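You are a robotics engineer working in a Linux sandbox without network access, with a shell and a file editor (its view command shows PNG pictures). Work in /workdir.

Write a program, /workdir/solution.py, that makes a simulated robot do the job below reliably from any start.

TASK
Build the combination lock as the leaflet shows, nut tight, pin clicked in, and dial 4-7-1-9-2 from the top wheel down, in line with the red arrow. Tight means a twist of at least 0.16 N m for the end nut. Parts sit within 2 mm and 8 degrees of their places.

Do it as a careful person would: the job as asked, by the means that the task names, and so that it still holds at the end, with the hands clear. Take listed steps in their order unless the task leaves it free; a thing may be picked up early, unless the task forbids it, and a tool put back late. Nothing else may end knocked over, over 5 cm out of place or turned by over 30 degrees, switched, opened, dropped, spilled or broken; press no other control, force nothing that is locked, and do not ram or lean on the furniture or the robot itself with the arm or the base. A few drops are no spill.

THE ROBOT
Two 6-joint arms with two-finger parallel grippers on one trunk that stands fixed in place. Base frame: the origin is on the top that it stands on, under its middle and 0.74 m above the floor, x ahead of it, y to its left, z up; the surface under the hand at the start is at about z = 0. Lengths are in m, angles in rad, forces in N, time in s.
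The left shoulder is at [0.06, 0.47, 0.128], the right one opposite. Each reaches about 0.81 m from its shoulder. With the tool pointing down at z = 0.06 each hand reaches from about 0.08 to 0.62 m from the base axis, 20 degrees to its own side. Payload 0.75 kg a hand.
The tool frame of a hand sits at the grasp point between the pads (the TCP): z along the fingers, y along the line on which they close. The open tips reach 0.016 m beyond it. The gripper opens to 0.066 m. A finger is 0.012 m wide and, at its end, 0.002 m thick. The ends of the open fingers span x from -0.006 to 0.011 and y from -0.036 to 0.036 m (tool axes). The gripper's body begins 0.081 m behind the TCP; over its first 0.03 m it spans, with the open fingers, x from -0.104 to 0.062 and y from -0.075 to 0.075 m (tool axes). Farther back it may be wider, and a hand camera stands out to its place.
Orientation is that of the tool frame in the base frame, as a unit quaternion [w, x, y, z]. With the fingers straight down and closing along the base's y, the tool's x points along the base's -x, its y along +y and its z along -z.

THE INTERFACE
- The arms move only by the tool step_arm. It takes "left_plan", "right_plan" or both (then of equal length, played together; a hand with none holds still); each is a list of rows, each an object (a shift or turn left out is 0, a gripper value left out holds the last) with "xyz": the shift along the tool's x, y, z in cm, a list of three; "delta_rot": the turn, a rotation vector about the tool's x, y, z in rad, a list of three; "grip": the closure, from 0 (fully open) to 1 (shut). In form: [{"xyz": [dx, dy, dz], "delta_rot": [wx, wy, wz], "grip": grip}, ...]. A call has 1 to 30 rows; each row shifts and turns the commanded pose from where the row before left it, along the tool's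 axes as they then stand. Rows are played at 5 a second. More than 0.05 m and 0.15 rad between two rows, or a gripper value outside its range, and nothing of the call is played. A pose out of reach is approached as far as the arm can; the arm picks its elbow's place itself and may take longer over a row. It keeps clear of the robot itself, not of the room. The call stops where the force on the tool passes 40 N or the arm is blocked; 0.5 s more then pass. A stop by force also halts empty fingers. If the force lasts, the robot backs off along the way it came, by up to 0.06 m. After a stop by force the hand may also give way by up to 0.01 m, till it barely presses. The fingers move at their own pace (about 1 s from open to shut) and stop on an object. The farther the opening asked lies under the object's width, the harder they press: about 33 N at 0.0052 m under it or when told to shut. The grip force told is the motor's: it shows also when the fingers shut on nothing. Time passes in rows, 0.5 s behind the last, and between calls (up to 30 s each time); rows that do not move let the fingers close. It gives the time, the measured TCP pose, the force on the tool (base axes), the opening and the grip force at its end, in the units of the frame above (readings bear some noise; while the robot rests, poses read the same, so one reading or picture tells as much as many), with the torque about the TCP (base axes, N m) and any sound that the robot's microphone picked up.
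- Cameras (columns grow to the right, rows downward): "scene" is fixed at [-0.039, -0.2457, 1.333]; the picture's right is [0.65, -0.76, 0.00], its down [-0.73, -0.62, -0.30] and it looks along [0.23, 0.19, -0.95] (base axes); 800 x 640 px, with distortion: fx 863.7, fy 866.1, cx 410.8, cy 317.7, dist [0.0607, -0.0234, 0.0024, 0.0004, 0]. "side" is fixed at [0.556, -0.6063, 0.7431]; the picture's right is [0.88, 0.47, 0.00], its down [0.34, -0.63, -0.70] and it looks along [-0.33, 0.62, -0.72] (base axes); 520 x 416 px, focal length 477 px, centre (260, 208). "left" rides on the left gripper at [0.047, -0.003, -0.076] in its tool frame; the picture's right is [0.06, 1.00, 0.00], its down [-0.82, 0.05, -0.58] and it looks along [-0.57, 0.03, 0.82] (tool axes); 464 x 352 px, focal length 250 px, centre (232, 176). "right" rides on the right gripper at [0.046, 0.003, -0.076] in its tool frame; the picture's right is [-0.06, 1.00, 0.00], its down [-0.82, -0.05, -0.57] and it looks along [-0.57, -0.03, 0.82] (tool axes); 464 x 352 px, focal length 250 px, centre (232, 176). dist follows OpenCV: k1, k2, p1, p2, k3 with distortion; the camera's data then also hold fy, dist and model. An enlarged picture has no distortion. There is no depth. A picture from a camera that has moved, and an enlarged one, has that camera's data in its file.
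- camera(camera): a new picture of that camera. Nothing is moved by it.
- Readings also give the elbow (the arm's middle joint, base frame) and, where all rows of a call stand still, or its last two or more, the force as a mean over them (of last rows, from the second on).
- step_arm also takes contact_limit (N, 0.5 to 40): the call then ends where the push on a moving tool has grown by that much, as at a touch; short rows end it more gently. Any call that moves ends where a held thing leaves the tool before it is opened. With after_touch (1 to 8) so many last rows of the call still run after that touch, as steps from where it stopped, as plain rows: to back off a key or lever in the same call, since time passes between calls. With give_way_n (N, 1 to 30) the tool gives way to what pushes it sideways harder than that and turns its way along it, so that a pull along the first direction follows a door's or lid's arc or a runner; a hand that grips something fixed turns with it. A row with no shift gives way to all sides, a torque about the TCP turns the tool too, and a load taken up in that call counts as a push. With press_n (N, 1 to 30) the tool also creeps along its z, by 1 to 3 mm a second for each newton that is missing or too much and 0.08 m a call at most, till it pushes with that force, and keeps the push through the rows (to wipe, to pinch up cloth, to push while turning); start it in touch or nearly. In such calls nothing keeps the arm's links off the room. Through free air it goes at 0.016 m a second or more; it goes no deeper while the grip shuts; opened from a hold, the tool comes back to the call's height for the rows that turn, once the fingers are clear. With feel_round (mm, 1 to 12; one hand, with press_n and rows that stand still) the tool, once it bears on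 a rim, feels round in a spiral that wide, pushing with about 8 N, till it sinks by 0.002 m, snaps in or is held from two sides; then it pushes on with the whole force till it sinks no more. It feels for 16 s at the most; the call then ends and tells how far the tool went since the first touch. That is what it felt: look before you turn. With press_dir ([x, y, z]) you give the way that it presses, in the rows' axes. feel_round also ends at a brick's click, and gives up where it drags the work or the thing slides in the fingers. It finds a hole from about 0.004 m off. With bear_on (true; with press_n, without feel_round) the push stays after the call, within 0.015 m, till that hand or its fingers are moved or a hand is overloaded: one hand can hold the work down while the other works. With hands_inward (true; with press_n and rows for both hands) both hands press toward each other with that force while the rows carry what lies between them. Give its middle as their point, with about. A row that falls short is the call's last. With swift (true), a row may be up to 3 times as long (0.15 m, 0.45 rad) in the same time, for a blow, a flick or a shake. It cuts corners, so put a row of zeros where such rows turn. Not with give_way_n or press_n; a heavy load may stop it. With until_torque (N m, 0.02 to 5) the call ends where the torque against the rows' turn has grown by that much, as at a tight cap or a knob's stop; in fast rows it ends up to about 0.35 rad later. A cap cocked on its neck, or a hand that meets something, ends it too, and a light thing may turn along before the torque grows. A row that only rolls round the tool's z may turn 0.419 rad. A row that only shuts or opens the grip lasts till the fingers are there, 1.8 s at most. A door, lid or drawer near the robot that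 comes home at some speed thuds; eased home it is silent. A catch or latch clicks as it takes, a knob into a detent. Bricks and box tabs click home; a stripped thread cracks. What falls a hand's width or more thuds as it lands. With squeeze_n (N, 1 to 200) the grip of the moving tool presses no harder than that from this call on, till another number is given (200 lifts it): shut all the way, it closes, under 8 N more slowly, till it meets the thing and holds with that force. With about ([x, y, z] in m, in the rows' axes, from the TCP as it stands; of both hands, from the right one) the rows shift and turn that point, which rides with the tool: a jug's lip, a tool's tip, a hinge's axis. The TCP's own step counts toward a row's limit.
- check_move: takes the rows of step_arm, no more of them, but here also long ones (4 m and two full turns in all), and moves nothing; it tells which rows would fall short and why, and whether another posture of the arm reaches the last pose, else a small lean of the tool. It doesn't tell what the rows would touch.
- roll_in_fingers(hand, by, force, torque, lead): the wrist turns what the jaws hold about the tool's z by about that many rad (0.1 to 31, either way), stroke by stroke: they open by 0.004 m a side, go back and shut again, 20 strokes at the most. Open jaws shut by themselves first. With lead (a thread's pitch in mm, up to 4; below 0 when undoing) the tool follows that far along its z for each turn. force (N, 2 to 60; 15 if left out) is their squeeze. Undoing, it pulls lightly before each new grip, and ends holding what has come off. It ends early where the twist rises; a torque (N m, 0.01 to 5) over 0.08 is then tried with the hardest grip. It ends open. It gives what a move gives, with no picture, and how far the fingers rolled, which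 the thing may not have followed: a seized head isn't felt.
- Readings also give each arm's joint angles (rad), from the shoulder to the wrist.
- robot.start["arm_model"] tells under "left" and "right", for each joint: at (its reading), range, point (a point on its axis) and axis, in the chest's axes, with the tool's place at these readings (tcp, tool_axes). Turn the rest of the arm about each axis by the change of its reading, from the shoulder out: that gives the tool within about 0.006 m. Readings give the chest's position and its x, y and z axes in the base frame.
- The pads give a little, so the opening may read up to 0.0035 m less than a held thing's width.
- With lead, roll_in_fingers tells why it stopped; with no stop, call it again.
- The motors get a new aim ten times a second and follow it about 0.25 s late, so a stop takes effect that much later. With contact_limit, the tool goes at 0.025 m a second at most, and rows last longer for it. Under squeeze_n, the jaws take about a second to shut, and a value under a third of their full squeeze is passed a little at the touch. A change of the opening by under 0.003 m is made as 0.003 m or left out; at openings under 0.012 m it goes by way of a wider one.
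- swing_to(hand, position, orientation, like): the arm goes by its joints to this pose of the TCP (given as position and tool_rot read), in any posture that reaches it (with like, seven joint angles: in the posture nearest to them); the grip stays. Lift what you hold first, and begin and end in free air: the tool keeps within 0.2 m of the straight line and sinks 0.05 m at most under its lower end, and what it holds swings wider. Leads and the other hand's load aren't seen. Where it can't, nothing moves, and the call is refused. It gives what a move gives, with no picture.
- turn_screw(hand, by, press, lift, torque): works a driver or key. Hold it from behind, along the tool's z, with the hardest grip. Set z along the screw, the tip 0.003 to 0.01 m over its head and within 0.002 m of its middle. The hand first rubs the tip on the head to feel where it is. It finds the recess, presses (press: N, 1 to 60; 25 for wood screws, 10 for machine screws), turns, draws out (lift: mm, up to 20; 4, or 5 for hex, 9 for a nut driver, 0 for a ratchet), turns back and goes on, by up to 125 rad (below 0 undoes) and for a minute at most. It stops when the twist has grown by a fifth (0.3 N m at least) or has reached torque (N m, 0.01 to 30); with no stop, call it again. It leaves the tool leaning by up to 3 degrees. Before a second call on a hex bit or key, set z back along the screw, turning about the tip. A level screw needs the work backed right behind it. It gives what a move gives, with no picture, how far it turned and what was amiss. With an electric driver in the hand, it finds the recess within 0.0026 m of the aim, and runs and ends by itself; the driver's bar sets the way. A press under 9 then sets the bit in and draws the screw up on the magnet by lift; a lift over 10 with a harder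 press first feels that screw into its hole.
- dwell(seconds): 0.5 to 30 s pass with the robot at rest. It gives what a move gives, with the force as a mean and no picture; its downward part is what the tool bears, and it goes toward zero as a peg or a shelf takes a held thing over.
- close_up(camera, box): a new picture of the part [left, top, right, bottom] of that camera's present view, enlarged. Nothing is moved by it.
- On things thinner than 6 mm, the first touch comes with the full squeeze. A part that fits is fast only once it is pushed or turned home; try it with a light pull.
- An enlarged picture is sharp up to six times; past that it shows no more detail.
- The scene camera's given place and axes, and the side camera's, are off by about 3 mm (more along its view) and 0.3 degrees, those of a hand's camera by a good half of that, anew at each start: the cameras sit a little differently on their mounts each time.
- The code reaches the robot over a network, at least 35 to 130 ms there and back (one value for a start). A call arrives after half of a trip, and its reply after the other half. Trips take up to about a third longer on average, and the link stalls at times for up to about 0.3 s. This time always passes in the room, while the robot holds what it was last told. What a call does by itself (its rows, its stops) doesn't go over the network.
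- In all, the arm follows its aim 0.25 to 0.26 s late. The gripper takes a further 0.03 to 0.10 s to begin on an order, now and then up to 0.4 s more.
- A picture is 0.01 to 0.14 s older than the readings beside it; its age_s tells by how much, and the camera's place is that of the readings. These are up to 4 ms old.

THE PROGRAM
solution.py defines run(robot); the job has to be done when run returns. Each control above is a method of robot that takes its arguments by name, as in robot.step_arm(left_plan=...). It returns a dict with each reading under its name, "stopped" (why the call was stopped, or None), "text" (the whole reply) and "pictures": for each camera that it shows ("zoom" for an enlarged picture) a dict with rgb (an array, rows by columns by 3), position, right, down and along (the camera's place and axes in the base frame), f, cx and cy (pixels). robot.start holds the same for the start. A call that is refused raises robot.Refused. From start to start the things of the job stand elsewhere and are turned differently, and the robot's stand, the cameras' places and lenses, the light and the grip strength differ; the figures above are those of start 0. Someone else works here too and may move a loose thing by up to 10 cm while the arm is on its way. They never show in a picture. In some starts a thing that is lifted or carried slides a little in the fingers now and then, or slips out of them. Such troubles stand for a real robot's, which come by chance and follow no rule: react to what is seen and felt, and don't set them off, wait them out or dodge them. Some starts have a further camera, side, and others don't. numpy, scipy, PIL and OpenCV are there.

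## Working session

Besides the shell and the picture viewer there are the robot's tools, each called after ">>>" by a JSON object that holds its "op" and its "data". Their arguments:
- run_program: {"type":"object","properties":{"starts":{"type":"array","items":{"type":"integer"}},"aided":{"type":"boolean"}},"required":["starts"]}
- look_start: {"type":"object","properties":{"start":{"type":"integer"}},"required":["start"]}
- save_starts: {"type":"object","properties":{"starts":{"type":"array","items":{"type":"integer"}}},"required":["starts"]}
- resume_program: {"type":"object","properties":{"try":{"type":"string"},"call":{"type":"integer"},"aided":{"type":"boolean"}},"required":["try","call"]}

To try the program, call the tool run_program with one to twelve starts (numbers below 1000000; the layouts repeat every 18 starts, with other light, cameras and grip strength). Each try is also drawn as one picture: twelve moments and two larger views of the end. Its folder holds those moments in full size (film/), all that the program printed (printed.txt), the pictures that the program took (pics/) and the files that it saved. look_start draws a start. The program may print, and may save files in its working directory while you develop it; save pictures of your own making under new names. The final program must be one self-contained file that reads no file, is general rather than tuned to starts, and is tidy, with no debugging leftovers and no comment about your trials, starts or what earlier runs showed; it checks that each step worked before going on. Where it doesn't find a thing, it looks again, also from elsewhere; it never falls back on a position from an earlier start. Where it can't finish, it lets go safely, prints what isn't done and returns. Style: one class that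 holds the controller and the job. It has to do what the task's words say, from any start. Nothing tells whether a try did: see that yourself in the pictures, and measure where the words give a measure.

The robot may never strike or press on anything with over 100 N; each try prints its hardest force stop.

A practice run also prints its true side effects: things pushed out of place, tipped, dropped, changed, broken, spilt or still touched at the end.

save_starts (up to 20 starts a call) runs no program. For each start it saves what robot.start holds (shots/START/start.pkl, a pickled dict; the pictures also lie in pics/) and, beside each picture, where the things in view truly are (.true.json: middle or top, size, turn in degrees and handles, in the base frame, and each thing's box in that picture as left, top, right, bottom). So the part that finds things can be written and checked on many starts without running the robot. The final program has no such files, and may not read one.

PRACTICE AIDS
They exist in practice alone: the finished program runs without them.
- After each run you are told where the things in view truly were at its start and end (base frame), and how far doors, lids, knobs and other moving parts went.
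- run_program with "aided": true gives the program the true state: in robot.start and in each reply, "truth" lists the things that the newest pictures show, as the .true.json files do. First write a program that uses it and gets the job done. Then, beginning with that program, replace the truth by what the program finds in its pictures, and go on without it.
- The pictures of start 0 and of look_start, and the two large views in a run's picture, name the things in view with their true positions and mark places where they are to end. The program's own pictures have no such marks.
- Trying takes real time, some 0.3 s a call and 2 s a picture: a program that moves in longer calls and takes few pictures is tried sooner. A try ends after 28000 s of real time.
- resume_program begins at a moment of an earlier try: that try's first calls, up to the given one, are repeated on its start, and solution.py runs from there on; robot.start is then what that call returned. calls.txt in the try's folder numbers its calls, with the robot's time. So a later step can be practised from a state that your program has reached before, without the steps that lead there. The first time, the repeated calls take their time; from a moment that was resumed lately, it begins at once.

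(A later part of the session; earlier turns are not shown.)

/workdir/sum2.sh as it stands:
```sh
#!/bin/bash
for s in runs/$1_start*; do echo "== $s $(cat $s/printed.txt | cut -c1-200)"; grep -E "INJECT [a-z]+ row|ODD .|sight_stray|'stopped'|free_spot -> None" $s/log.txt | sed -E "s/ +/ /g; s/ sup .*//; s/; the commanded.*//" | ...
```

```bash
cd /workdir && sed -n 580,862p src/40_class.py
```

```text
            while stretch(arm.chain, lift(plan.tool, height)) > 0.975:
                height -= 0.004
            if self.travel(arm, lift(plan.tool, height), opening_for(part) + 8, height + 0.012):
                return plan
            arm.tried.append((plan.tool, np.inf))
        return None

    def pick(self, arm, part, to_mount):
        """Takes a loose part and lifts it; tells whether the hand holds it."""
        for _ in range(3):
            plan, planned, practised = self.hover(arm, part, to_mount), part.frame, len(arm.sightings) > 2
            if plan is None or not self.sight_part(arm, part):
                return False
            shift, twist = waist(part.kind, part.frame) - waist(part.kind, planned), offset(part.frame, planned)[5]
            turned = (to_mount and part.kind in KEYED and abs(wrap(twist, KEYED[part.kind])) > 0.3
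                      or part.frame[:3, 2] @ planned[:3, 2] < 0.99)
            if practised and np.linalg.norm(shift) < 0.012 and not turned:
                break
        goal = nudge(plan.tool, np.r_[shift, 0, 0, 0])
        arm.tried.append((goal, 1.0))
        self.steer(arm, lift(goal, 0.016), opening=opening_for(part))
        self.settle(arm, goal, 1.2 * MM)
        if self.lower(arm, lift(goal, -0.6 * MM), 0.009, 0.011) > 0.004:
            self.rise(arm, 0.03)
            return False
        if not self.take(arm, part):
            self.let_go(arm, 0.035)
            return False
        self.loose = [other for other in self.loose if other is not part]
        self.rise(arm, 0.045 if part.kind == "pin" else 0.035)
        return self.holds(arm) if part.stray and not to_mount else self.sight_held(arm)

    def take(self, arm, part):
        """Shuts the fingers on a part; tells whether they hold it."""
        self.grip(arm, 0)
        hold = invert(self.tool(arm)) @ part.frame
        hold[1, 3] -= waist(part.kind, hold)[1]
        arm.held = Record(kind=part.kind, stray=part.stray, frame=hold, origin=part.frame)
        return self.holds(arm)

    def let_go(self, arm, rise):
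        self.grip(arm, opening_for(arm.held))
        arm.held = None
        self.rise(arm, rise)

    def free_spot(self, arm):
        """Where arm can lay down what it holds so that it is best mounted from there: the part's pose, or None."""
        balls, boxes, options = self.obstacles(arm), hand_boxes(opening_for(arm.held)), []
        low, kind, stray = balls[balls[:, 2] < 0.1], arm.held.kind, arm.held.stray
        nearer = min(self.arms, key=self.stretch_at_lock)
        for spot in (np.array([x, y, 0]) for x in np.arange(0.08, 0.5, 0.02) for y in np.arange(-0.3, 0.31, 0.02)):
            room = np.min(np.linalg.norm(low[:, :2] - spot[:2], axis=1) - low[:, 3])
            ahead = laid(arm.held, spot, bearing(arm.chain, spot))
            cost = (self.strain(nearer, tool_pose(spot, bearing(nearer.chain, spot), 0), 0.06)
                    + self.strain(arm, ahead @ invert(arm.held.frame)) + 40 * max(0.07 - room, 0))
            if room > 0.033 and np.isfinite(cost):
                options.append((cost + 0.5 * np.linalg.norm(spot - self.lock[:3, 3]), ahead))
        found = []
        for rank, (cost, ahead) in enumerate(sorted(options, key=lambda option: option[0])):
            for angle in sorted(np.linspace(-2.4, 2.4, 13) if stray else np.linspace(-0.8, 0.8, 5), key=abs):
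                frame = nudge(ahead, np.r_[0, 0, 0, 0, 0, angle])
                tool = frame @ invert(arm.held.frame)
                if (np.isfinite(self.strain(arm, tool)) and self.reaches(arm, tool, stray)
                        and min(clearance(lift(tool, height), boxes, balls) for height in (0, 0.02, 0.04)) > 0.012):
                    then = (make_part(kind, frame, stray=True) if kind == "pin"
                            else make_part(kind, upright(frame[:3, 3] * [1, 1, 0], yaw_of(frame)), stray))
                    plan = self.plan_grasp(nearer, then, True)
                    if plan is not None:
                        found.append((cost + plan.cost, frame))
                        break
            if len(found) == 5 or found and rank > 23:
                break
        return min(found, key=lambda option: option[0], default=(0, None))[1]

    def lay_down(self, arm):
        """Lays the held part on a free spot of the table, or else puts it back; tells whether it did."""
        origin, to_stand = arm.held.origin, arm.held.kind == "pin" and not arm.held.stray
        above = 0.04 if to_stand else 0.03
        for spot in [origin] if to_stand else [self.free_spot(arm), origin if origin[2, 3] < 0.03 else None]:
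            if (spot is not None and self.holds(arm)
                    and self.travel(arm, lift(spot, above) @ invert(arm.held.frame)) and self.holds(arm)):
                break
        else:
            return False
        if not arm.held.stray:
            self.sight_held(arm)
        goal = spot @ invert(arm.held.frame)
        self.lower(arm, goal if arm.held.stray else lift(goal, 0.004))
        if not arm.held.stray:
            self.lower(arm, lift(goal, -0.007), 0.005)
            there = self.tool(arm) @ arm.held.frame
            self.loose.append(make_part(arm.held.kind, upright(np.r_[there[:2, 3], spot[2, 3]], yaw_of(there)), False))
        self.let_go(arm, 0.035)
        return True

    def fetch(self, kind):
        """Gets a part into a hand that can mount it, by way of a free spot if need be; gives that arm, or None."""
        plan = self.best_grasp(kind, True)
        if kind == "wheel" and plan is not None and plan.cost <= AWKWARD:  # its digits decide how it is best taken
            if not (self.take_over(plan.arm) and self.hover(plan.arm, plan.part, True)
                    and self.sight_part(plan.arm, plan.part)):
                return None
            plan = self.best_grasp(kind, True)
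        if plan is None or plan.cost > AWKWARD and kind != "pin":
            relay = self.best_grasp(kind, False)
            if relay is not None and (kind != "pin" or relay.part.stray):
                self.make_room(relay.arm)
                if not (self.pick(relay.arm, relay.part, False) and self.lay_down(relay.arm)):
                    return None
                plan = self.best_grasp(kind, True)
        if plan is not None and self.take_over(plan.arm) and self.pick(plan.arm, plan.part, True):
            return plan.arm
        return None

    # ------------------------------------------------------------ the hand round the spindle

    def straddle_pose(self, arm, tips, twist=0.0, back=0.0):
        """The tool on the lock's axis, its fingertips at that height (mm), rolled clockwise by twist."""
        heading = bearing(arm.chain, arm.lock[:3, 3])
        spot = carry(arm.lock, [0, 0, tips * MM]) - back * np.array([np.cos(heading), np.sin(heading), 0])
        return tool_pose(spot, heading - twist, 0, 0)

    def twist(self, arm):
        return yaw_of(invert(self.straddle_pose(arm, 0)) @ self.tool(arm))

    def roll_to(self, arm, twist, step=0.4, **options):
        change, lead = twist - self.twist(arm), yaw_of(invert(arm.read) @ arm.aim)
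        return self.roll(arm, change - lead + np.sign(change) * ROLL_LAG, step, **options)

    def on_axis(self, arm, frame, below):
        """The height (mm) of a frame that rides with the tool, if it is at the spindle and below that; else None."""
        place = carry(invert(arm.lock) @ self.tool(arm), frame[:3, 3]) / MM
        return place[2] if np.hypot(*place[:2]) < 20 and place[2] < below else None

    def straddle(self, arm):
        """Brings the open hand round the spindle from the side."""
        if self.on_axis(arm, FINGERTIPS, ENTRY_TIPS + 5) is None or self.tool(arm)[2, 2] > -0.995:
            self.back_out(arm)
            if not self.travel(arm, self.straddle_pose(arm, ENTRY_TIPS, back=0.05), WIDE):
                raise RuntimeError("the %s arm finds no way to the lock" % arm.name)
            self.steer(arm, self.straddle_pose(arm, ENTRY_TIPS), 0.01)
        if arm.gap < WIDE - 10:
            self.grip(arm, WIDE)

    def back_out(self, arm):
        """Takes the hand, and what it holds, clear of the spindle."""
        if arm.lock is None:
            return
        lowest = self.on_axis(arm, FINGERTIPS if arm.held is None else arm.held.frame, SPINDLE_TOP + 5)
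        if lowest is not None:
            self.rise(arm, (SPINDLE_TOP + 10 - lowest) * MM)
        if arm.held is None and self.on_axis(arm, FINGERTIPS, self.lock_top() + 3) is not None:
            tool = self.tool(arm)
            slot = unit(tool[:3, 0] * [1, 1, 0])
            homeward = slot * np.sign(slot @ (arm.chain.shoulder - tool[:3, 3]))
            self.steer(arm, nudge(tool, np.r_[0.05 * homeward, 0, 0, 0]), 0.01)

    def roll_room(self, arm, tips):
        """The least and the greatest twist that the hand round the spindle has room for."""
        boxes, balls, ends = hand_boxes(WIDE), self.obstacles(arm), []
        balls = balls[np.linalg.norm(balls[:, :2] - arm.lock[:2, 3], axis=1) > 0.06]
        for way in (-1, 1):
            twists = [0.3 * way]
            for twist in way * np.arange(0.4, 2.55, 0.1):
                if min(clearance(self.straddle_pose(arm, z, twist), boxes, balls) for z in (tips, ENTRY_TIPS)) < 0.012:
                    break
                twists.append(twist)
            while len(twists) > 3:
                angles = np.linspace(0.1, 1, 10) * (twists[-1] - self.twist(arm))
                if self.allowed(arm, [arm.aim @ upright([0, 0, 0], angle) for angle in angles]):
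                    break
                del twists[-3:]
            ends.append(twists[-1])
        return ends

    def surround(self, arm, twist, low, high, pad_x=0.0):
        """Centres the open hand on the spindle at that twist, its tips between two heights; tells whether it did."""
        self.settle(arm, self.straddle_pose(arm, high, self.twist(arm)), 2 * MM)
        self.roll_to(arm, twist)
        goal = self.straddle_pose(arm, (low + high) / 2, twist) @ pose([-pad_x * MM, 0, 0])
        if self.miss(arm, goal)[2] < -6 * MM:
            self.settle(arm, goal, 1.5 * MM)
            self.lower(arm, goal)
        for attempt in range(12):
            miss = self.miss(arm, goal)
            level = abs(miss[2]) < (high - low) / 2 * MM
            if level and np.hypot(*miss[:2]) < (0.9 if attempt < 6 else 1.6) * MM and abs(miss[3:]).max() < 0.03:
                return True
            self.steer(arm, lift(goal, -miss[2] * level))
        return False

    def retake(self, arm, height):
        """Takes hold of the next part where it hangs on the spindle."""
        kind = STACK[self.count]
        self.straddle(arm)
        self.surround(arm, 0.0, height + PARTS[kind].tips - 0.5, height + PARTS[kind].tips + 4)
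        if not self.take(arm, make_part(kind, arm.lock @ upright([0, 0, height * MM]))):
            self.let_go(arm, 0.0)

    # ------------------------------------------------------------ building

    def aim_at_lock(self, arm, angle, height):
        """Looks at the held part and the lock; gives the tool's pose for the part at height on the spindle."""
        view = self.look(arm, carry(arm.lock, [0, 0, 0.06]), 0.065)
        if not self.sight_held(arm):
            return None
        self.hide_held(arm, view)
        lock = self.sight_lock(arm, view)
        return (arm.lock if lock is None else lock) @ upright([0, 0, height * MM], angle) @ invert(arm.held.frame)

    def pass_rim(self, arm, angle, rim, depth):
        """Gets the held part past an edge at height rim by depth (mm), feeling for the way with small offsets."""
        for x, y, twist in PECKS:
            goal = self.aim_at_lock(arm, angle + twist * (arm.held.kind == "hub"), rim)
            if goal is None:
                return False
            goal = nudge(goal, np.r_[arm.lock[:3, :3] @ [x * MM, y * MM, 0], 0, 0, 0])
            if self.settle(arm, goal, 1.5 * MM):
                self.lower(arm, lift(goal, 3.5 * MM))
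                self.settle(arm, goal, 0.7 * MM, 4)
                if self.lower(arm, lift(goal, -depth * MM), 0.005) < (depth - min(depth / 2, 3.5)) * MM:
                    return True
            self.rise(arm, 7 * MM)
        return False

    def enter(self, arm, depth):
        """Carries the held part over the spindle and past its top; gives the part's turn about it, or None."""
        self.back_out(arm)
        angle, _ = self.mounting_turn(arm, arm.held.frame)
        over = arm.lock @ upright([0, 0, (SPINDLE_TOP + 12) * MM], angle) @ invert(arm.held.frame)
        beside = nudge(over, np.r_[0.04 * unit((arm.chain.shoulder - arm.lock[:3, 3]) * [1, 1, 0]), 0, 0, 0])
        if not self.travel(arm, beside):
            return None
        for _ in range(3):
            if self.miss(arm, beside)[2] > 2.5 * MM:
                self.steer(arm, beside)
        self.steer(arm, over, 0.01)
        return angle if self.pass_rim(arm, angle, SPINDLE_TOP, depth) else None

    def thread_on(self, arm):
        """Puts the held ring on the spindle and carries it down to its seat; tells whether it let go of it there."""
        kind, seat = STACK[self.count], SEATS[self.count]
        angle, rim = self.enter(arm, 7), FLATS_TOP if kind == "hub" else seat + 9
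        if angle is None or kind != "collar" and not self.pass_rim(arm, angle, rim, 7):
            return False
        here = self.tool(arm)
        goal = lift(here, seat * MM - (here @ arm.held.frame)[2, 3])
        for twist in (0, 0.02, -0.02, 0):
            if self.lower(arm, goal, 0.008) < 3 * MM:
                break
            self.rise(arm, 4 * MM)
            goal = self.aim_at_lock(arm, angle + twist, seat)
            if goal is None:
                return False
        self.let_go(arm, 0.0)
        self.back_out(arm)
        return True

    def grip_nut(self, arm):
        """Shuts the fingers round the spindle; tells whether it is the nut that they have."""
        self.grip(arm, 0)
        return -3.5 < arm.gap - PARTS["nut"].width < 0.7

    def ease_round(self, arm, angle):
        """Rolls clockwise by angle in short steps; tells whether it went without the twist rising."""
        torques, count = [0.11], int(angle / 0.18) + 1
        for _ in range(count):
            if not self.roll(arm, angle / count, 0.06) or arm.torque > np.median(torques) + 0.12:
                return False
            torques.append(arm.torque)
        return True

    def run_nut(self, arm, angle, gently=False):
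        """Turns the nut clockwise by angle, stroke by stroke; tells whether it ran freely."""
        self.straddle(arm)
        start, end = self.roll_room(arm, NUT_TIPS[0])[::int(np.sign(angle))]
        left, free, limit = angle / (end - start), True, 0.13 if angle > 0 else 0.4
        for _ in range(int(left) + 5):
            if left > 0.02 and free and self.surround(arm, start, *NUT_TIPS):
                if self.grip_nut(arm):
                    stroke = min(left, 1) * (end - start)
                    free = self.ease_round(arm, stroke) if gently else self.roll(arm, stroke, 0.3, until_torque=limit)
                    left -= 1
```

>>> {"op": "run_program", "data": {"starts": [226,227,228,229,230,231,232,233], "aided": true}}

```text
start 226: the program ran to its end; ended at 1207 s after 1122 calls; force stops 0; side effects: none; picture: runs/053_start226/film.png
truly, at the start (base frame, m): wheel hub middle [0.404, 0.261, 0.006], turned -63.0 degrees; number wheel middle [0.537, -0.288, 0.004], turned 149.0 degrees; wheel hub middle [0.449, 0.348, 0.006], turned -126.0 degrees; number wheel middle [0.412, 0.014, 0.004], turned -14.0 degrees; wheel hub middle [0.168, -0.025, 0.006], turned 25.0 degrees; number wheel middle [0.089, -0.313, 0.004], turned 165.0 degrees; wheel hub middle [0.384, 0.149, 0.006], turned -26.0 degrees; number wheel middle [0.411, -0.31, 0.004], turned -153.0 degrees; wheel hub middle [0.277, 0.347, 0.006], turned 81.0 degrees; number wheel middle [0.232, -0.247, 0.004], turned -9.0 degrees; thrust collar middle [0.315, 0.252, 0.004], turned 176.0 degrees; end nut middle [0.28, -0.076, 0.005], turned -137.0 degrees; locking pin middle [0.366, -0.22, 0.044], turned -78.0 degrees; pin stand middle [0.366, -0.22, 0.017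], turned -78.0 degrees; combination lock body middle [0.318, 0.02, 0.063], turned -90.0 degrees; combination lock leaflet middle [0.589, 0.035, 0.133], turned -88.0 degrees
truly, at the end (base frame, m): wheel hub middle [0.32, 0.02, 0.047], turned -89.0 degrees; number wheel middle [0.32, 0.02, 0.048], turned -155.0 degrees; wheel hub middle [0.32, 0.02, 0.091], turned -91.0 degrees; number wheel middle [0.17, -0.082, 0.004], turned 153.0 degrees; wheel hub middle [0.32, 0.02, 0.069], turned 91.0 degrees; number wheel middle [0.32, 0.019, 0.081], turned 30.0 degrees; wheel hub middle [0.32, 0.02, 0.08], turned -90.0 degrees; number wheel middle [0.32, 0.02, 0.07], turned -120.0 degrees; wheel hub middle [0.32, 0.02, 0.058], turned 91.0 degrees; number wheel middle [0.32, 0.02, 0.059], turned -49.0 degrees; thrust collar middle [0.315, 0.252, 0.004], turned 176.0 degrees; end nut middle [0.28, -0.076, 0.005], turned -137.0 degrees; locking pin middle [0.366, -0.22, 0.044], turned -78.0 degrees; pin stand middle [0.366, -0.22, 0.017], turned -78.0 degrees
Not done: the wheel does not get to its place; left to do: wheel, collar, nut, pin, dialling.

start 227: the program ran to its end; ended at 738 s after 743 calls; force stops 0; side effects: none; picture: runs/053_start227/film.png
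truly, at the start (base frame, m): wheel hub middle [0.17, 0.043, 0.006], turned -104.0 degrees; number wheel middle [0.259, -0.325, 0.004], turned -48.0 degrees; wheel hub middle [0.228, 0.138, 0.006], turned 98.0 degrees; number wheel middle [0.426, -0.036, 0.004], turned -113.0 degrees; wheel hub middle [0.287, 0.145, 0.006], turned 65.0 degrees; number wheel middle [0.208, -0.114, 0.004], turned 125.0 degrees; wheel hub middle [0.346, 0.131, 0.006], turned 67.0 degrees; number wheel middle [0.147, -0.045, 0.004], turned -117.0 degrees; wheel hub middle [0.423, 0.122, 0.006], turned -108.0 degrees; number wheel middle [0.305, -0.065, 0.004], turned -29.0 degrees; thrust collar middle [0.376, 0.351, 0.004], turned 54.0 degrees; end nut middle [0.313, 0.215, 0.005], turned 54.0 degrees; locking pin middle [0.317, -0.144, 0.044], turned -60.0 degrees; pin stand middle [0.317, -0.144, 0.017], turned -60.0 degrees; combination lock body middle [0.318, 0.02, 0.063], turned -90.0 degrees; combination lock leaflet middle [0.59, 0.02, 0.133], turned -90.0 degrees
truly, at the end (base frame, m): wheel hub middle [0.32, 0.02, 0.047], turned -90.0 degrees; number wheel middle [0.319, 0.02, 0.081], turned 30.0 degrees; wheel hub middle [0.32, 0.02, 0.08], turned 89.0 degrees; number wheel middle [0.319, 0.02, 0.059], turned -50.0 degrees; wheel hub middle [0.32, 0.02, 0.069], turned 89.0 degrees; number wheel middle [0.32, 0.02, 0.07], turned -120.0 degrees; wheel hub middle [0.32, 0.02, 0.058], turned 91.0 degrees; number wheel middle [0.32, 0.02, 0.048], turned -154.0 degrees; wheel hub middle [0.254, 0.035, 0.006], turned 41.0 degrees; number wheel middle [0.305, -0.065, 0.004], turned -29.0 degrees; thrust collar middle [0.376, 0.351, 0.004], turned 54.0 degrees; end nut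 middle [0.313, 0.215, 0.005], turned 54.0 degrees; locking pin middle [0.317, -0.144, 0.044], turned -60.0 degrees
Not done: the hub does not get to its place; left to do: hub, wheel, collar, nut, pin, dialling.

start 228: the program ran to its end; ended at 874 s after 846 calls; force stops 0; side effects: none; picture: runs/053_start228/film.png
truly, at the start (base frame, m): wheel hub middle [0.304, 0.007, 0.006], turned -142.0 degrees; number wheel middle [0.133, 0.034, 0.004], turned 138.0 degrees; wheel hub middle [0.085, -0.078, 0.006], turned 78.0 degrees; number wheel middle [0.291, -0.273, 0.004], turned 95.0 degrees; wheel hub middle [0.352, 0.065, 0.006], turned -123.0 degrees; number wheel middle [0.129, -0.25, 0.004], turned -28.0 degrees; wheel hub middle [0.241, 0.0, 0.006], turned 25.0 degrees; number wheel middle [0.31, -0.475, 0.004], turned 42.0 degrees; wheel hub middle [0.43, 0.144, 0.006], turned -173.0 degrees; number wheel middle [0.105, -0.168, 0.004], turned -95.0 degrees; thrust collar middle [0.167, -0.041, 0.004], turned -62.0 degrees; end nut middle [0.151, 0.131, 0.005], turned 47.0 degrees; locking pin middle [0.309, -0.375, 0.044], turned -88.0 degrees; pin stand middle [0.309, -0.375, 0.017], turned -88.0 degrees; combination lock body middle [0.218, -0.13, 0.063], turned -90.0 degrees; combination lock leaflet middle [0.491, -0.132, 0.133], turned -91.0 degrees
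truly, at the end (base frame, m): wheel hub middle [0.219, -0.13, 0.058], turned -94.0 degrees; number wheel middle [0.22, -0.13, 0.059], turned -52.0 degrees; wheel hub middle [0.219, -0.13, 0.047], turned 86.0 degrees; number wheel middle [0.22, -0.13, 0.092], turned 122.0 degrees; wheel hub middle [0.219, -0.13, 0.08], turned -94.0 degrees; number wheel middle [0.22, -0.13, 0.081], turned 20.0 degrees; wheel hub middle [0.219, -0.13, 0.069], turned 86.0 degrees; number wheel middle [0.22, -0.13, 0.07], turned -124.0 degrees; wheel hub middle [0.219, -0.13, 0.091], turned 86.0 degrees; number wheel middle [0.22, -0.129, 0.048], turned -158.0 degrees; thrust collar middle [0.219, -0.13, 0.101], turned -90.0 degrees; end nut middle [0.219, -0.13, 0.11], turned -48.0 degrees; locking pin middle [0.219, -0.13, 0.105], turned -88.0 degrees; pin stand middle [0.307, -0.375, 0.017], turned -88.0 degrees

start 229: the program ran to its end; ended at 1064 s after 1079 calls; force stops 0; side effects: none; picture: runs/053_start229/film.png
truly, at the start (base frame, m): wheel hub middle [0.099, 0.204, 0.006], turned -149.0 degrees; number wheel middle [0.206, -0.221, 0.004], turned -56.0 degrees; wheel hub middle [0.352, 0.27, 0.006], turned -65.0 degrees; number wheel middle [0.255, 0.007, 0.004], turned 95.0 degrees; wheel hub middle [0.173, 0.055, 0.006], turned 15.0 degrees; number wheel middle [0.368, -0.351, 0.004], turned 16.0 degrees; wheel hub middle [0.263, -0.062, 0.006], turned 57.0 degrees; number wheel middle [0.197, -0.078, 0.004], turned 26.0 degrees; wheel hub middle [0.115, 0.007, 0.006], turned 49.0 degrees; number wheel middle [0.307, -0.176, 0.004], turned 51.0 degrees; thrust collar middle [0.441, -0.042, 0.004], turned -140.0 degrees; end nut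 middle [0.334, 0.026, 0.005], turned -151.0 degrees; locking pin middle [0.434, -0.148, 0.044], turned -65.0 degrees; combination lock body middle [0.318, -0.08, 0.063], turned -90.0 degrees; combination lock leaflet middle [0.593, -0.001, 0.133], turned -90.0 degrees; pin stand middle [0.434, -0.148, 0.017], turned -65.0 degrees
truly, at the end (base frame, m): wheel hub middle [0.32, -0.08, 0.08], turned -95.0 degrees; number wheel middle [0.32, -0.08, 0.07], turned -125.0 degrees; wheel hub middle [0.32, -0.08, 0.091], turned -87.0 degrees; number wheel middle [0.319, -0.08, 0.059], turned -52.0 degrees; wheel hub middle [0.32, -0.08, 0.058], turned -95.0 degrees; number wheel middle [0.319, -0.08, 0.048], turned -160.0 degrees; wheel hub middle [0.32, -0.08, 0.069], turned 85.0 degrees; number wheel middle [0.32, -0.08, 0.081], turned 13.0 degrees; wheel hub middle [0.32, -0.08, 0.047], turned 85.0 degrees; number wheel middle [0.32, -0.08, 0.092], turned 125.0 degrees; thrust collar middle [0.32, -0.08, 0.101], turned -92.0 degrees; end nut middle [0.32, -0.08, 0.11], turned -164.0 degrees; locking pin middle [0.32, -0.08, 0.105], turned -60.0 degrees

start 230: the program ran to its end; ended at 1042 s after 1032 calls; force stops 0; side effects: none; picture: runs/053_start230/film.png
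truly, at the start (base frame, m): wheel hub middle [0.364, -0.142, 0.006], turned -64.0 degrees; number wheel middle [0.368, 0.08, 0.004], turned 107.0 degrees; wheel hub middle [0.472, 0.214, 0.006], turned 36.0 degrees; number wheel middle [0.26, -0.272, 0.004], turned -155.0 degrees; wheel hub middle [0.22, 0.298, 0.006], turned -75.0 degrees; number wheel middle [0.435, -0.331, 0.004], turned 118.0 degrees; wheel hub middle [0.302, 0.225, 0.006], turned 59.0 degrees; number wheel middle [0.122, -0.023, 0.004], turned 115.0 degrees; wheel hub middle [0.421, -0.085, 0.006], turned -76.0 degrees; number wheel middle [0.2, -0.102, 0.004], turned -22.0 degrees; thrust collar middle [0.172, 0.044, 0.004], turned -45.0 degrees; end nut middle [0.277, 0.113, 0.005], turned -147.0 degrees; locking pin middle [0.42, -0.253, 0.044], turned -99.0 degrees; combination lock body middle [0.318, -0.03, 0.063], turned -90.0 degrees; pin stand middle [0.42, -0.253, 0.017], turned -99.0 degrees; combination lock leaflet middle [0.594, -0.047, 0.133], turned -91.0 degrees
truly, at the end (base frame, m): wheel hub middle [0.32, -0.03, 0.058], turned -92.0 degrees; number wheel middle [0.319, -0.031, 0.092], turned 124.0 degrees; wheel hub middle [0.319, -0.03, 0.091], turned 90.0 degrees; number wheel middle [0.32, -0.03, 0.07], turned -125.0 degrees; wheel hub middle [0.319, -0.03, 0.069], turned -90.0 degrees; number wheel middle [0.32, -0.03, 0.081], turned 18.0 degrees; wheel hub middle [0.319, -0.03, 0.08], turned 90.0 degrees; number wheel middle [0.319, -0.03, 0.059], turned -50.0 degrees; wheel hub middle [0.32, -0.03, 0.047], turned -92.0 degrees; number wheel middle [0.32, -0.03, 0.048], turned -158.0 degrees; thrust collar middle [0.319, -0.03, 0.101], turned -68.0 degrees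; end nut middle [0.32, -0.03, 0.11], turned -148.0 degrees; locking pin middle [0.319, -0.03, 0.105], turned 7.0 degrees; pin stand middle [0.419, -0.256, 0.017], turned -98.0 degrees

start 231: the program ran to its end; ended at 1159 s after 1219 calls; force stops 0; side effects: none; picture: runs/053_start231/film.png
truly, at the start (base frame, m): wheel hub middle [0.313, 0.365, 0.006], turned 79.0 degrees; number wheel middle [0.275, -0.191, 0.004], turned 136.0 degrees; wheel hub middle [0.464, 0.198, 0.006], turned 60.0 degrees; number wheel middle [0.017, -0.232, 0.004], turned -4.0 degrees; wheel hub middle [0.258, 0.183, 0.006], turned 43.0 degrees; number wheel middle [0.216, -0.333, 0.004], turned 125.0 degrees; wheel hub middle [0.184, 0.38, 0.006], turned -112.0 degrees; number wheel middle [0.325, -0.005, 0.004], turned -128.0 degrees; wheel hub middle [0.132, 0.219, 0.006], turned 161.0 degrees; number wheel middle [0.161, -0.11, 0.004], turned -15.0 degrees; thrust collar middle [0.32, 0.105, 0.004], turned 104.0 degrees; end nut middle [0.175, 0.296, 0.005], turned 90.0 degrees; locking pin middle [0.326, -0.096, 0.044], turned -93.0 degrees; combination lock leaflet middle [0.483, -0.058, 0.133], turned -90.0 degrees; pin stand middle [0.326, -0.096, 0.017], turned -93.0 degrees; combination lock body middle [0.218, 0.02, 0.063], turned -90.0 degrees
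truly, at the end (base frame, m): wheel hub middle [0.219, 0.02, 0.047], turned 87.0 degrees; number wheel middle [0.219, 0.02, 0.081], turned 29.0 degrees; wheel hub middle [0.219, 0.02, 0.058], turned 87.0 degrees; number wheel middle [0.219, 0.02, 0.07], turned -122.0 degrees; wheel hub middle [0.219, 0.02, 0.069], turned -93.0 degrees; number wheel middle [0.22, 0.02, 0.048], turned -157.0 degrees; wheel hub middle [0.219, 0.02, 0.08], turned 88.0 degrees; number wheel middle [0.219, 0.02, 0.059], turned -51.0 degrees; wheel hub middle [0.219, 0.02, 0.091], turned -92.0 degrees; number wheel middle [0.22, 0.02, 0.092], turned 117.0 degrees; thrust collar middle [0.219, 0.02, 0.101], turned 86.0 degrees; end nut middle [0.219, 0.02, 0.11], turned -134.0 degrees; locking pin middle [0.29, -0.036, 0.009], turned 171.0 degrees
Not done: the pin does not get to its place; left to do: pin, dialling.

start 232: the program ran to its end; ended at 1151 s after 1261 calls; force stops 0; side effects: none; picture: runs/053_start232/film.png
truly, at the start (base frame, m): wheel hub middle [0.262, 0.233, 0.006], turned -128.0 degrees; number wheel middle [0.176, -0.371, 0.004], turned -63.0 degrees; wheel hub middle [0.398, 0.083, 0.006], turned 39.0 degrees; number wheel middle [0.174, -0.113, 0.004], turned -154.0 degrees; wheel hub middle [0.135, -0.017, 0.006], turned 35.0 degrees; number wheel middle [0.182, -0.222, 0.004], turned 52.0 degrees; wheel hub middle [0.335, 0.31, 0.006], turned -122.0 degrees; number wheel middle [0.299, -0.197, 0.004], turned 55.0 degrees; wheel hub middle [0.374, -0.174, 0.006], turned 39.0 degrees; number wheel middle [0.317, 0.026, 0.004], turned 59.0 degrees; thrust collar middle [0.208, -0.032, 0.004], turned -21.0 degrees; end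 nut middle [0.328, 0.184, 0.005], turned -63.0 degrees; locking pin middle [0.314, -0.31, 0.044], turned -107.0 degrees; combination lock body middle [0.318, -0.08, 0.063], turned -90.0 degrees; combination lock leaflet middle [0.571, -0.084, 0.133], turned -90.0 degrees; pin stand middle [0.314, -0.31, 0.017], turned -107.0 degrees
truly, at the end (base frame, m): wheel hub middle [0.32, -0.08, 0.069], turned -92.0 degrees; number wheel middle [0.32, -0.08, 0.059], turned -54.0 degrees; wheel hub middle [0.32, -0.08, 0.08], turned 88.0 degrees; number wheel middle [0.32, -0.081, 0.048], turned -156.0 degrees; number wheel middle [0.32, -0.081, 0.07], turned -122.0 degrees; wheel hub middle [0.32, -0.08, 0.091], turned -92.0 degrees; number wheel middle [0.32, -0.08, 0.081], turned 29.0 degrees; number wheel middle [0.32, -0.08, 0.092], turned 118.0 degrees; thrust collar middle [0.32, -0.08, 0.101], turned 10.0 degrees; end nut middle [0.319, -0.08, 0.11], turned -84.0 degrees; locking pin middle [0.201, -0.128, 0.009], turned -71.0 degrees; pin stand middle [0.312, -0.311, 0.017], turned -107.0 degrees
Not done: the pin does not get to its place; left to do: pin, dialling.

start 233: the program ran to its end; ended at 970 s after 937 calls; force stops 0; side effects: none; picture: runs/053_start233/film.png
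truly, at the start (base frame, m): wheel hub middle [0.147, 0.347, 0.006], turned 48.0 degrees; number wheel middle [0.138, 0.008, 0.004], turned -137.0 degrees; wheel hub middle [0.334, 0.216, 0.006], turned 115.0 degrees; number wheel middle [0.281, -0.251, 0.004], turned 141.0 degrees; wheel hub middle [0.157, 0.214, 0.006], turned -128.0 degrees; number wheel middle [0.412, -0.022, 0.004], turned -42.0 degrees; wheel hub middle [0.212, 0.155, 0.006], turned 8.0 degrees; number wheel middle [0.394, -0.091, 0.004], turned 150.0 degrees; wheel hub middle [0.21, 0.338, 0.006], turned -168.0 degrees; number wheel middle [0.237, 0.091, 0.004], turned 164.0 degrees; thrust collar middle [0.348, 0.35, 0.004], turned -123.0 degrees; end nut middle [0.417, 0.205, 0.005], turned -108.0 degrees; locking pin middle [0.307, -0.077, 0.044], turned -114.0 degrees; pin stand middle [0.307, -0.077, 0.017], turned -114.0 degrees; combination lock body middle [0.318, 0.12, 0.063], turned -90.0 degrees; combination lock leaflet middle [0.572, 0.052, 0.133], turned -91.0 degrees
truly, at the end (base frame, m): wheel hub middle [0.32, 0.121, 0.058], turned 86.0 degrees; number wheel middle [0.319, 0.121, 0.048], turned -158.0 degrees; wheel hub middle [0.32, 0.121, 0.069], turned 87.0 degrees; number wheel middle [0.32, 0.121, 0.07], turned -126.0 degrees; wheel hub middle [0.32, 0.121, 0.047], turned -94.0 degrees; number wheel middle [0.32, 0.12, 0.059], turned -51.0 degrees; wheel hub middle [0.32, 0.121, 0.08], turned 87.0 degrees; number wheel middle [0.32, 0.121, 0.081], turned 18.0 degrees; wheel hub middle [0.32, 0.121, 0.091], turned -86.0 degrees; number wheel middle [0.319, 0.12, 0.092], turned 125.0 degrees; thrust collar middle [0.32, 0.12, 0.101], turned -120.0 degrees;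 end nut middle [0.32, 0.12, 0.11], turned -114.0 degrees; locking pin middle [0.32, 0.12, 0.105], turned -95.0 degrees
```

```bash
cd /workdir && ./sum2.sh 053 16
```

```text
== runs/053_start226 Not done: the wheel does not get to its place; left to do: wheel, collar, nut, pin, dialling.
 109.2 c123 INJECT wheel row 24 of 37
 128.4 c152 ODD number wheel [0.324, 0.088, 0.009] tilt 162 z [-0.001, 0.019];
 495.4 c542 INJECT hub row 7 of 14
 511.5 c571 ODD number wheel [0.324, 0.088, 0.009] tilt 162 z [-0.001, 0.019];
 554.5 c614 sight_stray -> True d120 waist [318.99 92.91 9.08] axis [-0.01 0.32 0.95] tilt 18
 557.0 c617 sight_stray -> True d122 waist [318.53 92.88 9.13] axis [ 0.01 -0.32 -0.95] tilt 161
 561.3 c620 sight_stray -> True d124 waist [319.11 92.77 10.61] axis [0.04 0.32 0.95] tilt 19
 586.2 c653 ODD number wheel [0.205, 0.035, 0.004] tilt 180 z [0.0, 0.009];
 600.4 c660 sight_stray -> True d127 waist [199.84 38.9 6.14] axis [0. 0. 1.] tilt 0
 606.3 c663 sight_stray -> True d129 waist [200.27 39.65 4.91] axis [-0. 0. 1.] tilt 0
 641.6 c702 sight_stray -> False d131 waist [198.78 -21.9 4.25] axis [0. 0. 1.] tilt 0
 681.1 c735 sight_stray -> True d134 waist [163.13 -83.42 5.15] axis [ 0. 0. -1.] tilt 180
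 738.6 c792 sight_stray -> True d137 waist [162.75 -83.06 5.15] axis [0. 0. 1.] tilt 0
 742.6 c795 sight_stray -> True d139 waist [162.54 -83.72 5.03] axis [ 0. 0. -1.] tilt 180
 746.6 c798 sight_stray -> True d141 waist [162.65 -82.96 4.79] axis [0. 0. 1.] tilt 0
 768.8 c831 ODD number wheel [0.167, -0.085, 0.004] tilt 180 z [0.0, 0.009];
== runs/053_start227 Not done: the hub does not get to its place; left to do: hub, wheel, collar, nut, pin, dialling.
 138.5 c143 INJECT hub row 2 of 8
 290.9 c288 INJECT hub row 9 of 12
 308.0 c317 ODD wheel hub [0.254, 0.035, 0.006] tilt 180 z [0.0, 0.011];
 501.0 c488 sight_stray -> True d104 waist [252.69 37.06 8.68] axis [ 0. -0. -1.] tilt 180
 512.8 c509 ODD wheel hub [0.254, 0.035, 0.006] tilt 180 z [0.0, 0.011];
 525.4 c514 sight_stray -> True d106 waist [252.68 36.75 8.48] axis [ 0. -0. -1.] tilt 180
 537.1 c535 ODD wheel hub [0.254, 0.035, 0.006] tilt 180 z [0.0, 0.011];
 549.7 c540 sight_stray -> True d108 waist [252.41 36.75 8.77] axis [ 0. -0. -1.] tilt 180
 561.7 c561 ODD wheel hub [0.254, 0.035, 0.006] tilt 180 z [0.0, 0.011];
 574.4 c566 sight_stray -> True d110 waist [252.38 36.91 8.95] axis [ 0. -0. -1.] tilt 180
 586.1 c587 ODD wheel hub [0.254, 0.035, 0.006] tilt 180 z [0.0, 0.011];
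 598.8 c592 sight_stray -> True d112 waist [252.53 36.72 8.82] axis [ 0. 0. -1.] tilt 180
 610.6 c613 ODD wheel hub [0.254, 0.035, 0.006] tilt 180 z [0.0, 0.011];
 623.5 c618 sight_stray -> True d114 waist [252.95 36.63 8.65] axis [ 0. -0. -1.] tilt 180
 635.3 c639 ODD wheel hub [0.254, 0.035, 0.006] tilt 180 z [0.0, 0.011];
 648.1 c644 sight_stray -> True d116 waist [252.51 36.64 8.82] axis [ 0. -0. -1.] tilt 180
== runs/053_start228 
 86.8 c098 INJECT wheel row 6 of 26
 587.4 c591 INJECT nut row 5 of 11
 745.3 c722 INJECT pin row 3 of 11
 760.7 c751 ODD locking pin [0.301, -0.293, 0.009] tilt 90 z [-0.003, 0.021];
 775.1 c754 sight_stray -> True d150 waist [ 296.04 -274.28 8.35] axis [-0.06 1. 0.01] tilt 89
== runs/053_start229 
 43.3 c047 sight_stray -> False d008 waist [180.78 58.68 1. ] axis [0. 0. 1.] tilt 0
 75.4 c081 INJECT hub row 10 of 25
 164.7 c179 INJECT wheel row 11 of 38
 293.7 c313 INJECT wheel row 6 of 8
 477.5 c506 INJECT hub row 1 of 14
 715.0 c759 INJECT collar row 7 of 13
 730.5 c789 ODD thrust collar [0.454, -0.072, 0.004] tilt 180 z [0.0, 0.008];
== runs/053_start230 
 469.0 c480 INJECT wheel row 2 of 11
 711.8 c717 INJECT pin row 2 of 10
 726.0 c746 ODD locking pin [0.415, -0.177, 0.009] tilt 90 z [0.0, 0.018];
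 740.5 c749 sight_stray -> True d150 waist [ 397.76 -159. 4.84] axis [-0.48 0.88 0.02] tilt 89
 766.5 c784 ODD locking pin [0.179, -0.082, 0.009] tilt 90 z [0.0, 0.019];
 780.7 c787 sight_stray -> True d152 waist [162.85 -62.36 7.84] axis [-0.43 0.9 -0.03] tilt 91
 804.6 c823 ODD locking pin [0.216, -0.116, 0.009] tilt 90 z [-0.004, 0.021];
 820.8 c827 sight_stray -> True d155 waist [210.82 -94.69 7.72] axis [0.01 1. 0.01] tilt 89
== runs/053_start231 Not done: the pin does not get to its place; left to do: pin, dialling.
 49.8 c060 INJECT hub row 9 of 14
 198.0 c209 INJECT hub row 13 of 15
 215.0 c238 ODD wheel hub [0.141, 0.187, 0.006] tilt 180 z [0.0, 0.011];
 399.8 c390 INJECT hub row 13 of 16
 437.3 c450 ODD wheel hub [0.127, 0.119, 0.006] tilt 180 z [0.0, 0.011]; wheel hub [0.141, 0.187, 0.006] tilt 180 z [0.0, 0.011];
 541.1 c534 sight_stray -> True d092 waist [133.28 118.56 7.56] axis [ 0. 0. -1.] tilt 180
 574.9 c569 ODD wheel hub [0.141, 0.187, 0.006] tilt 180 z [0.0, 0.011];
 693.3 c665 sight_stray -> True d115 waist [147.68 186.31 9.17] axis [ 0. -0. -1.] tilt 180
 738.3 c709 INJECT hub row 5 of 10
 882.0 c856 INJECT nut row 6 of 11
 897.2 c885 ODD end nut [0.214, 0.2, 0.005] tilt 180 z [0.0, 0.01];
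1063.2 c1028 INJECT pin row 4 of 8
1077.7 c1057 ODD locking pin [0.29, -0.036, 0.009] tilt 90 z [-0.003, 0.021];
== runs/053_start232 Not done: the pin does not get to its place; left to do: pin, dialling.
 95.4 c095 INJECT wheel row 11 of 33
 638.8 c694 INJECT collar row 6 of 12
 741.4 c784 INJECT nut row 8 of 12
 898.9 c922 INJECT pin row 7 of 10
 914.5 c951 ODD locking pin [0.457, -0.086, 0.009] tilt 90 z [-0.001, 0.019];
 930.9 c954 sight_stray -> True d162 waist [450.29 -97.11 7.43] axis [-0.4 -0.91 -0.01] tilt 90
 956.3 c997 ODD locking pin [0.201, -0.128, 0.009] tilt 90 z [-0.003, 0.021];
== runs/053_start233 
 195.0 c203 INJECT wheel row 20 of 32
 214.3 c232 ODD number wheel [0.272, 0.131, 0.01] tilt 20 z [-0.002, 0.021];
 529.3 c517 INJECT hub row 10 of 16
 545.6 c546 ODD number wheel [0.272, 0.131, 0.01] tilt 20 z [-0.002, 0.021];
 586.9 c582 sight_stray -> True d120 waist [275.55 121.98 9.79] axis [-0.34 -0. 0.94] tilt 20
 589.5 c585 sight_stray -> True d122 waist [275.95 121.92 9.28] axis [-0.36 -0. 0.93] tilt 21
 667.6 c669 INJECT collar row 6 of 10
```

```bash
cd /workdir && awk '$1>580' runs/053_start226/log.txt | sed -E "s/ +/ /g" | cut -c1-170 | head -120
```

```text
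 [ 60, 44, scene
 [ 64, 48, scene
 [ 62, 45, scene
 586.2 c635 travel -> True z 243.4 miss [ 4.9 1. 2.1 1.3 0.9 -0.4] sag [ 29 6 -22 -17 14 18] F [3.5 2.1 3.8] gap 45.7
 586.2 c635 park right 0.4500
 586.2 c652 tiles -> (namespace(rgb=array([[[ 60, 45, 26],
 [ 64, 48, scene
 586.2 c652 survey -> None lock [314.6 23.6 0.0] leaflet [488.4 32.7 0.0] pin[361.1 -217.6 6.0] wheel[199.3 39.3 0.0] collar[310.2 257.8 0.0] nut[275.0 -73.0 0.0]
 586.2 c653 ODD number wheel [0.205, 0.035, 0.004] tilt 180 z [0.0, 0.009];
 586.2 c653 fetch wheel
 586.2 c653 best_grasp -> cost 0.01 left [199.3 39.3 0.0] lean 0.00
 586.2 c653 hover left wheel True
 594.9 c655 travel -> True z 47.6 miss [10.9 4. 4.1 -1. 1. 0.5] sag [ 1 -5 -14 0 10 -9] F [-2. 8.4 0.8] gap 53.6
 594.9 c655 hover -> cost 0.01 
 594.9 c657 SIDE up 0.70 over 0.79 tilt 0
 594.9 c657 sight_part -> True sup 0.93/125 0.92/125 d126 res [-0.78 -0.42 -1.34 0.03 0.3 -0. ] [200.2 39.6 9.6] yaw -150.2
 594.9 c657 best_grasp -> None 
 594.9 c657 best_grasp -> cost 11.40 left [200.2 39.6 9.6] lean 0.78
 594.9 c657 pick left wheel False
 594.9 c657 hover left wheel False
 600.4 c659 travel -> True z 49.1 miss [ 0.1 0.5 1.2 0.1 0.5 -0.2] sag [ -1 -7 -15 4 13 -17] F [ 0.6 -1.2 3.3] gap 53.6
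 600.4 c659 hover -> cost 11.40 
 600.4 c660 SIDE up 0.72 over 0.80 tilt 0
 600.4 c660 sight_stray -> True d127 waist [199.84 38.9 6.14] axis [0. 0. 1.] tilt 0 sup [0.72 0.94 0.94 0.95 0.94 0.94 0.95 0.94]
 600.4 c660 sight_part -> True sup 0.72/133 0.94/151 0.94/151 0.95/151 0.94/151 0.94/151 0.95/151 0.94/151 d128 res [-0.78 -0.42 -1.34 0.03 0.3 -0. ] [199.8 38.9 1.9] yaw
 600.4 c660 hover left wheel False
 606.3 c662 travel -> True z 56.2 miss [-4. 0.5 -2.3 0.5 0.1 0.4] sag [ 5 -4 -11 3 13 -4] F [ 0.6 -0.8 3.3] gap 53.6
 606.3 c662 hover -> cost 0.01 
 606.3 c663 SIDE up 0.70 over 0.77 tilt 0
 606.3 c663 sight_stray -> True d129 waist [200.27 39.65 4.91] axis [-0. 0. 1.] tilt 0 sup [0.91 0.89 0.6 0.69 0.56 0.92 0.91 0.89]
 606.3 c663 sight_part -> True sup 0.91/149 0.89/150 0.60/151 0.69/132 0.56/131 0.92/149 0.91/149 0.89/150 d130 res [-0.78 -0.42 -1.34 0.03 0.3 -0. ] [200.3 39.7 0.7] yaw
 608.2 c664 steer -> True z 34.7 miss [-1.4 1.2 -0.9 0.1 0.3 0.4] sag [ 5 -5 -9 5 14 -2] F [1.7 0.3 2.7] gap 45.7
 608.2 c664 settle left [200.7 38.5 17.8] 0.0012
 609.0 c665 steer -> True z 34.6 miss [-0.1 -1.1 0.1 -0.6 -0. 0.3] sag [ 5 -5 -9 7 11 -2] F [-1.7 5.3 -0.9] gap 45.7
 609.0 c665 settle -> True 
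 609.0 c665 lower left [200.7 38.5 17.2] 0.0090 0.0110
 610.2 c666 steer -> True z 26.6 miss [-0.2 1.2 -1.1 -0.1 -0.1 0.2] sag [ 5 -7 -4 6 6 -2] F [ 0. -1. 2.9] gap 45.7
 611.3 c667 steer -> True z 16.6 miss [ 0.2 0.4 1. -0.1 -0.1 0.2] sag [ 5 -9 -2 6 6 -2] F [ 0.6 -1.2 5.8] gap 45.7
 611.3 c667 lower -> -0.0005 
 612.3 c668 grip -> None gap 32.8 z 16.7
 613.7 c669 steer -> True z 50.8 miss [-0.4 -2.3 3.9 -0.2 0.2 0.1] sag [ 5 -9 -8 6 12 -2] F [ 0.2 -0.5 -4.9] gap 32.8
 613.7 c669 pick -> True 
 613.7 c669 lay_down left
 613.7 c669 free_spot -> [200.0 -20.0 0.0] 
 615.8 c671 travel -> True z 45.7 miss [ 2.2 -1.3 0.3 -0.5 -0.1 -0. ] sag [ 3 -9 -7 8 8 -4] F [-3. 10.8 -1. ] gap 32.8
 615.8 c671 lower left [200.4 -21.5 16.0]
 617.0 c672 steer -> True z 34.2 miss [-0.9 0.7 -0.5 -0.2 0.8 0.2] sag [ 3 -10 -5 9 7 -4] F [ 0.9 -1.3 2.5] gap 32.8
 618.2 c673 steer -> True z 23.7 miss [ 0.3 0.6 -1.6 0. 0.4 0.1] sag [ 3 -8 -5 9 7 -4] F [ 0.8 -1.2 3. ] gap 32.8
 619.1 c674 steer -> True z 16.6 miss [ 0.4 0.8 -0.6 -0.1 0.3 0.1] sag [ 3 -10 -2 8 4 -4] F [ 0.1 -1.3 4. ] gap 32.8
 619.1 c674 lower -> 0.0006 
 619.1 c674 let_go left 0.0350
 620.1 c675 grip -> None gap 45.7 z 16.9
 621.5 c676 steer -> True z 52.7 miss [ 0.1 -1.5 2.2 -0.4 -0.1 -0.1] sag [ 3 -11 -2 8 3 -4] F [ 1.5 -0.1 -5. ] gap 45.7
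 621.5 c676 lay_down -> True 
 621.5 c676 best_grasp -> None 
 621.5 c676 empty_hands
 621.5 c676 survey
 621.5 c676 park left 0.4500
 629.9 c679 travel -> True z 243.1 miss [ 4.3 -0.1 2.4 1.6 1.2 -0.2] sag [ 38 4 -19 -19 11 27] F [3.5 1.2 3.5] gap 45.7
 629.9 c679 park right 0.4500
 629.9 c696 tiles -> (namespace(rgb=array([[[ 59, 45, 27],
 [ 61, 44, scene
 629.9 c696 survey -> None lock [314.6 23.6 0.0] leaflet [488.4 32.7 0.0] pin[361.1 -217.6 6.0] wheel[198.8 -21.9 0.0] collar[310.2 257.8 0.0] nut[275.0 -73.0 0.0]
 629.9 c697 ODD
 629.9 c697 fetch wheel
 629.9 c697 best_grasp -> cost 0.01 left [198.8 -21.9 0.0] lean 0.00
 629.9 c697 hover left wheel True
 641.6 c700 travel -> True z 51.4 miss [15.8 8.7 0.3 -0.6 1.6 1.1] sag [ 1 -12 7 5 -3 -2] F [-0.5 -1.9 2.7] gap 53.8
 641.6 c700 hover -> cost 0.01 
 641.6 c702 sight_stray -> False d131 waist [198.78 -21.9 4.25] axis [0. 0. 1.] tilt 0 sup [0.01 0. 0.01 0. 0. 0. 0. 0. ]
 641.6 c702 sight_part -> False sup 0.01/148 0.00/133 0.01/126 0.00/115 0.00/126 0.00/127 0.00/108 0.00/124 d132 res [-0.78 -0.42 -1.34 0.03 0.3 -0. ] [198.8 -21.9 0.0] y
 641.6 c702 empty_hands
 641.6 c702 survey
 641.6 c702 park left 0.4500
 651.0 c705 travel -> True z 238.1 miss [ 4.3 -0.5 7.4 1.6 0.8 0.2] sag [ 36 0 -20 -19 12 33] F [2.8 2.9 3.1] gap 53.8
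 651.0 c705 park right 0.4500
 651.0 c722 tiles -> (namespace(rgb=array([[[ 65, 48, 31],
 [ 64, 44, scene
 651.0 c722 survey -> None lock [314.6 23.6 0.0] leaflet [488.4 32.7 0.0] pin[361.1 -217.6 6.0] wheel[161.3 -83.1 0.0] collar[310.2 257.8 0.0] nut[275.0 -73.0 0.0]
 651.0 c723 ODD
 651.0 c723 fetch wheel
 651.0 c723 best_grasp -> cost 0.35 left [161.3 -83.1 0.0] lean 0.17
 651.0 c723 hover left wheel True
 662.9 c726 travel -> True z 50.4 miss [20.3 5.3 2.2 -0.2 1.1 1. ] sag [ -1 -10 -8 2 9 8] F [-1.3 -1.7 3.5] gap 53.8
 662.9 c726 hover -> cost 0.35 
 662.9 c728 SIDE up 0.68 over 0.80 tilt 0
 662.9 c728 sight_part -> True sup 0.95/126 0.95/126 d133 res [-1.09 -1.61 -0.96 0.23 0.08 -0.01] [162.4 -81.5 9.3] yaw 153.9
 662.9 c728 best_grasp -> None 
 662.9 c728 best_grasp -> cost 11.34 right [162.4 -81.5 9.3] lean 0.78
 662.9 c728 park left
 672.6 c731 travel -> True z 242.6 miss [ 3.5 1.6 2.9 1.3 1. -1.1] sag [ 23 4 -25 -21 16 13] F [3.7 1.6 2.1] gap 53.8
 672.6 c731 pick right wheel False
 672.6 c731 hover right wheel False
 681.1 c734 travel -> True z 47.7 miss [ 1.9 -0.4 2.5 0.9 2. -0.9] sag [ 6 -5 -5 5 6 11] F [ -5.2 -14. 0.5] gap 53.8
 681.1 c734 hover -> cost 11.34 
 681.1 c735 SIDE up 0.70 over 0.78 tilt 0
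 681.1 c735 sight_stray -> True d134 waist [163.13 -83.42 5.15] axis [ 0. 0. -1.] tilt 180 sup [0.92 0.93 0.92 0.92 0.92 0.75 0.93 0.92]
 681.1 c735 sight_part -> True sup 0.92/151 0.93/151 0.92/150 0.92/151 0.92/151 0.75/133 0.93/150 0.92/151 d135 res [-0.08 0.09 0.06 -0.05 0.01 -0.13] [163.1 -83.4 9.4] y
 683.0 c736 steer -> True z 32.8 miss [ 0.6 -3. -1.5 -0.1 0.8 -0.1] sag [ 3 -7 5 7 2 5] F [0.5 3.1 3.4] gap 45.7
 683.0 c736 settle right [169.5 -72.4 15.2] 0.0012
 683.8 c737 steer -> True z 34.2 miss [ 1.4 -1.5 -1.5 0.5 0.1 -0.2] sag [ 0 -7 8 7 -1 2] F [-1.3 -1.4 -0.6] gap 45.7
 684.5 c738 steer -> True z 34.9 miss [ 0.5 -0.3 -0.8 0.6 -0.1 -0.1] sag [ 0 -7 9 7 -3 2] F [0.7 0.9 0. ] gap 45.7
 684.5 c738 settle -> True 
 684.5 c738 lower right [169.5 -72.4 14.6] 0.0090 0.0110
 685.5 c739 steer -> True z 26.2 miss [-0.6 -0.3 -0.3 0.6 0.5 0. ] sag [ 0 -11 13 8 -6 2] F [1.3 1.7 2.7] gap 45.7
 686.5 c740 steer -> True z 16.2 miss [ 0.1 -0.5 1.1 0.1 0.4 0. ] sag [ 0 -12 15 8 -6 1] F [0.9 3.4 2.7] gap 45.7
 687.5 c741 steer -> True z 16.7 miss [ 0.2 0.4 -2.2 0.4 0.4 -0. ] sag [ 0 -12 15 7 -7 1] F [-2.2 -6.1 0.1] gap 45.7
 688.2 c742 steer -> True z 16.9 miss [ 0.2 0.7 -2.4 0.5 0.3 -0.1] sag [ 0 -12 15 7 -9 1] F [-3.8 -9.3 0.1] gap 45.7
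 689.0 c743 steer -> True z 15.6 miss [-0.6 -0.5 -1. 0. 0.6 0. ] sag [ 0 -12 15 7 -8 1] F [ 1.2 4.4 -0.2] gap 45.7
 689.0 c743 lower -> 0.0010 
 690.0 c744 grip -> None gap 32.6 z 15.1
 691.3 c745 steer -> True z 49.6 miss [ 1.2 0.3 3.4 0.8 -0.1 0.4] sag [ 0 -17 17 5 -9 -3] F [-0.6 0. -4.4] gap 32.6
 691.3 c745 pick -> True 
 691.3 c745 lay_down right
 691.3 c745 free_spot -> [199.0 36.4 37.6] 
 691.3 c746 check_move: right hand would fall short: row 19, 20 (row 19: the arm would meet the robot's body; short by 0.011 m and 0.052 rad; another posture of the arm r
 691.3 c747 check_move: right hand would fall short: row 19, 20 (row 19: the arm would meet the robot's body; short by 0.012 m and 0.052 rad; another posture of the arm r
 691.3 c748 check_move: right hand would fall short: row 19, 20 (row 19: the arm would meet the robot's body; short by 0.012 m and 0.035 rad; another posture of the arm r
 691.3 c749 check_move: right hand would fall short: row 19, 20 (row 19: the arm would meet the robot's body; short by 0.01 m and 0.052 rad; another posture of the arm re
 691.3 c750 check_move: right hand would fall short: row 19, 20 (row 19: the arm would meet the robot's body; short by 0.01 m and 0.052 rad; another posture of the arm re
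```

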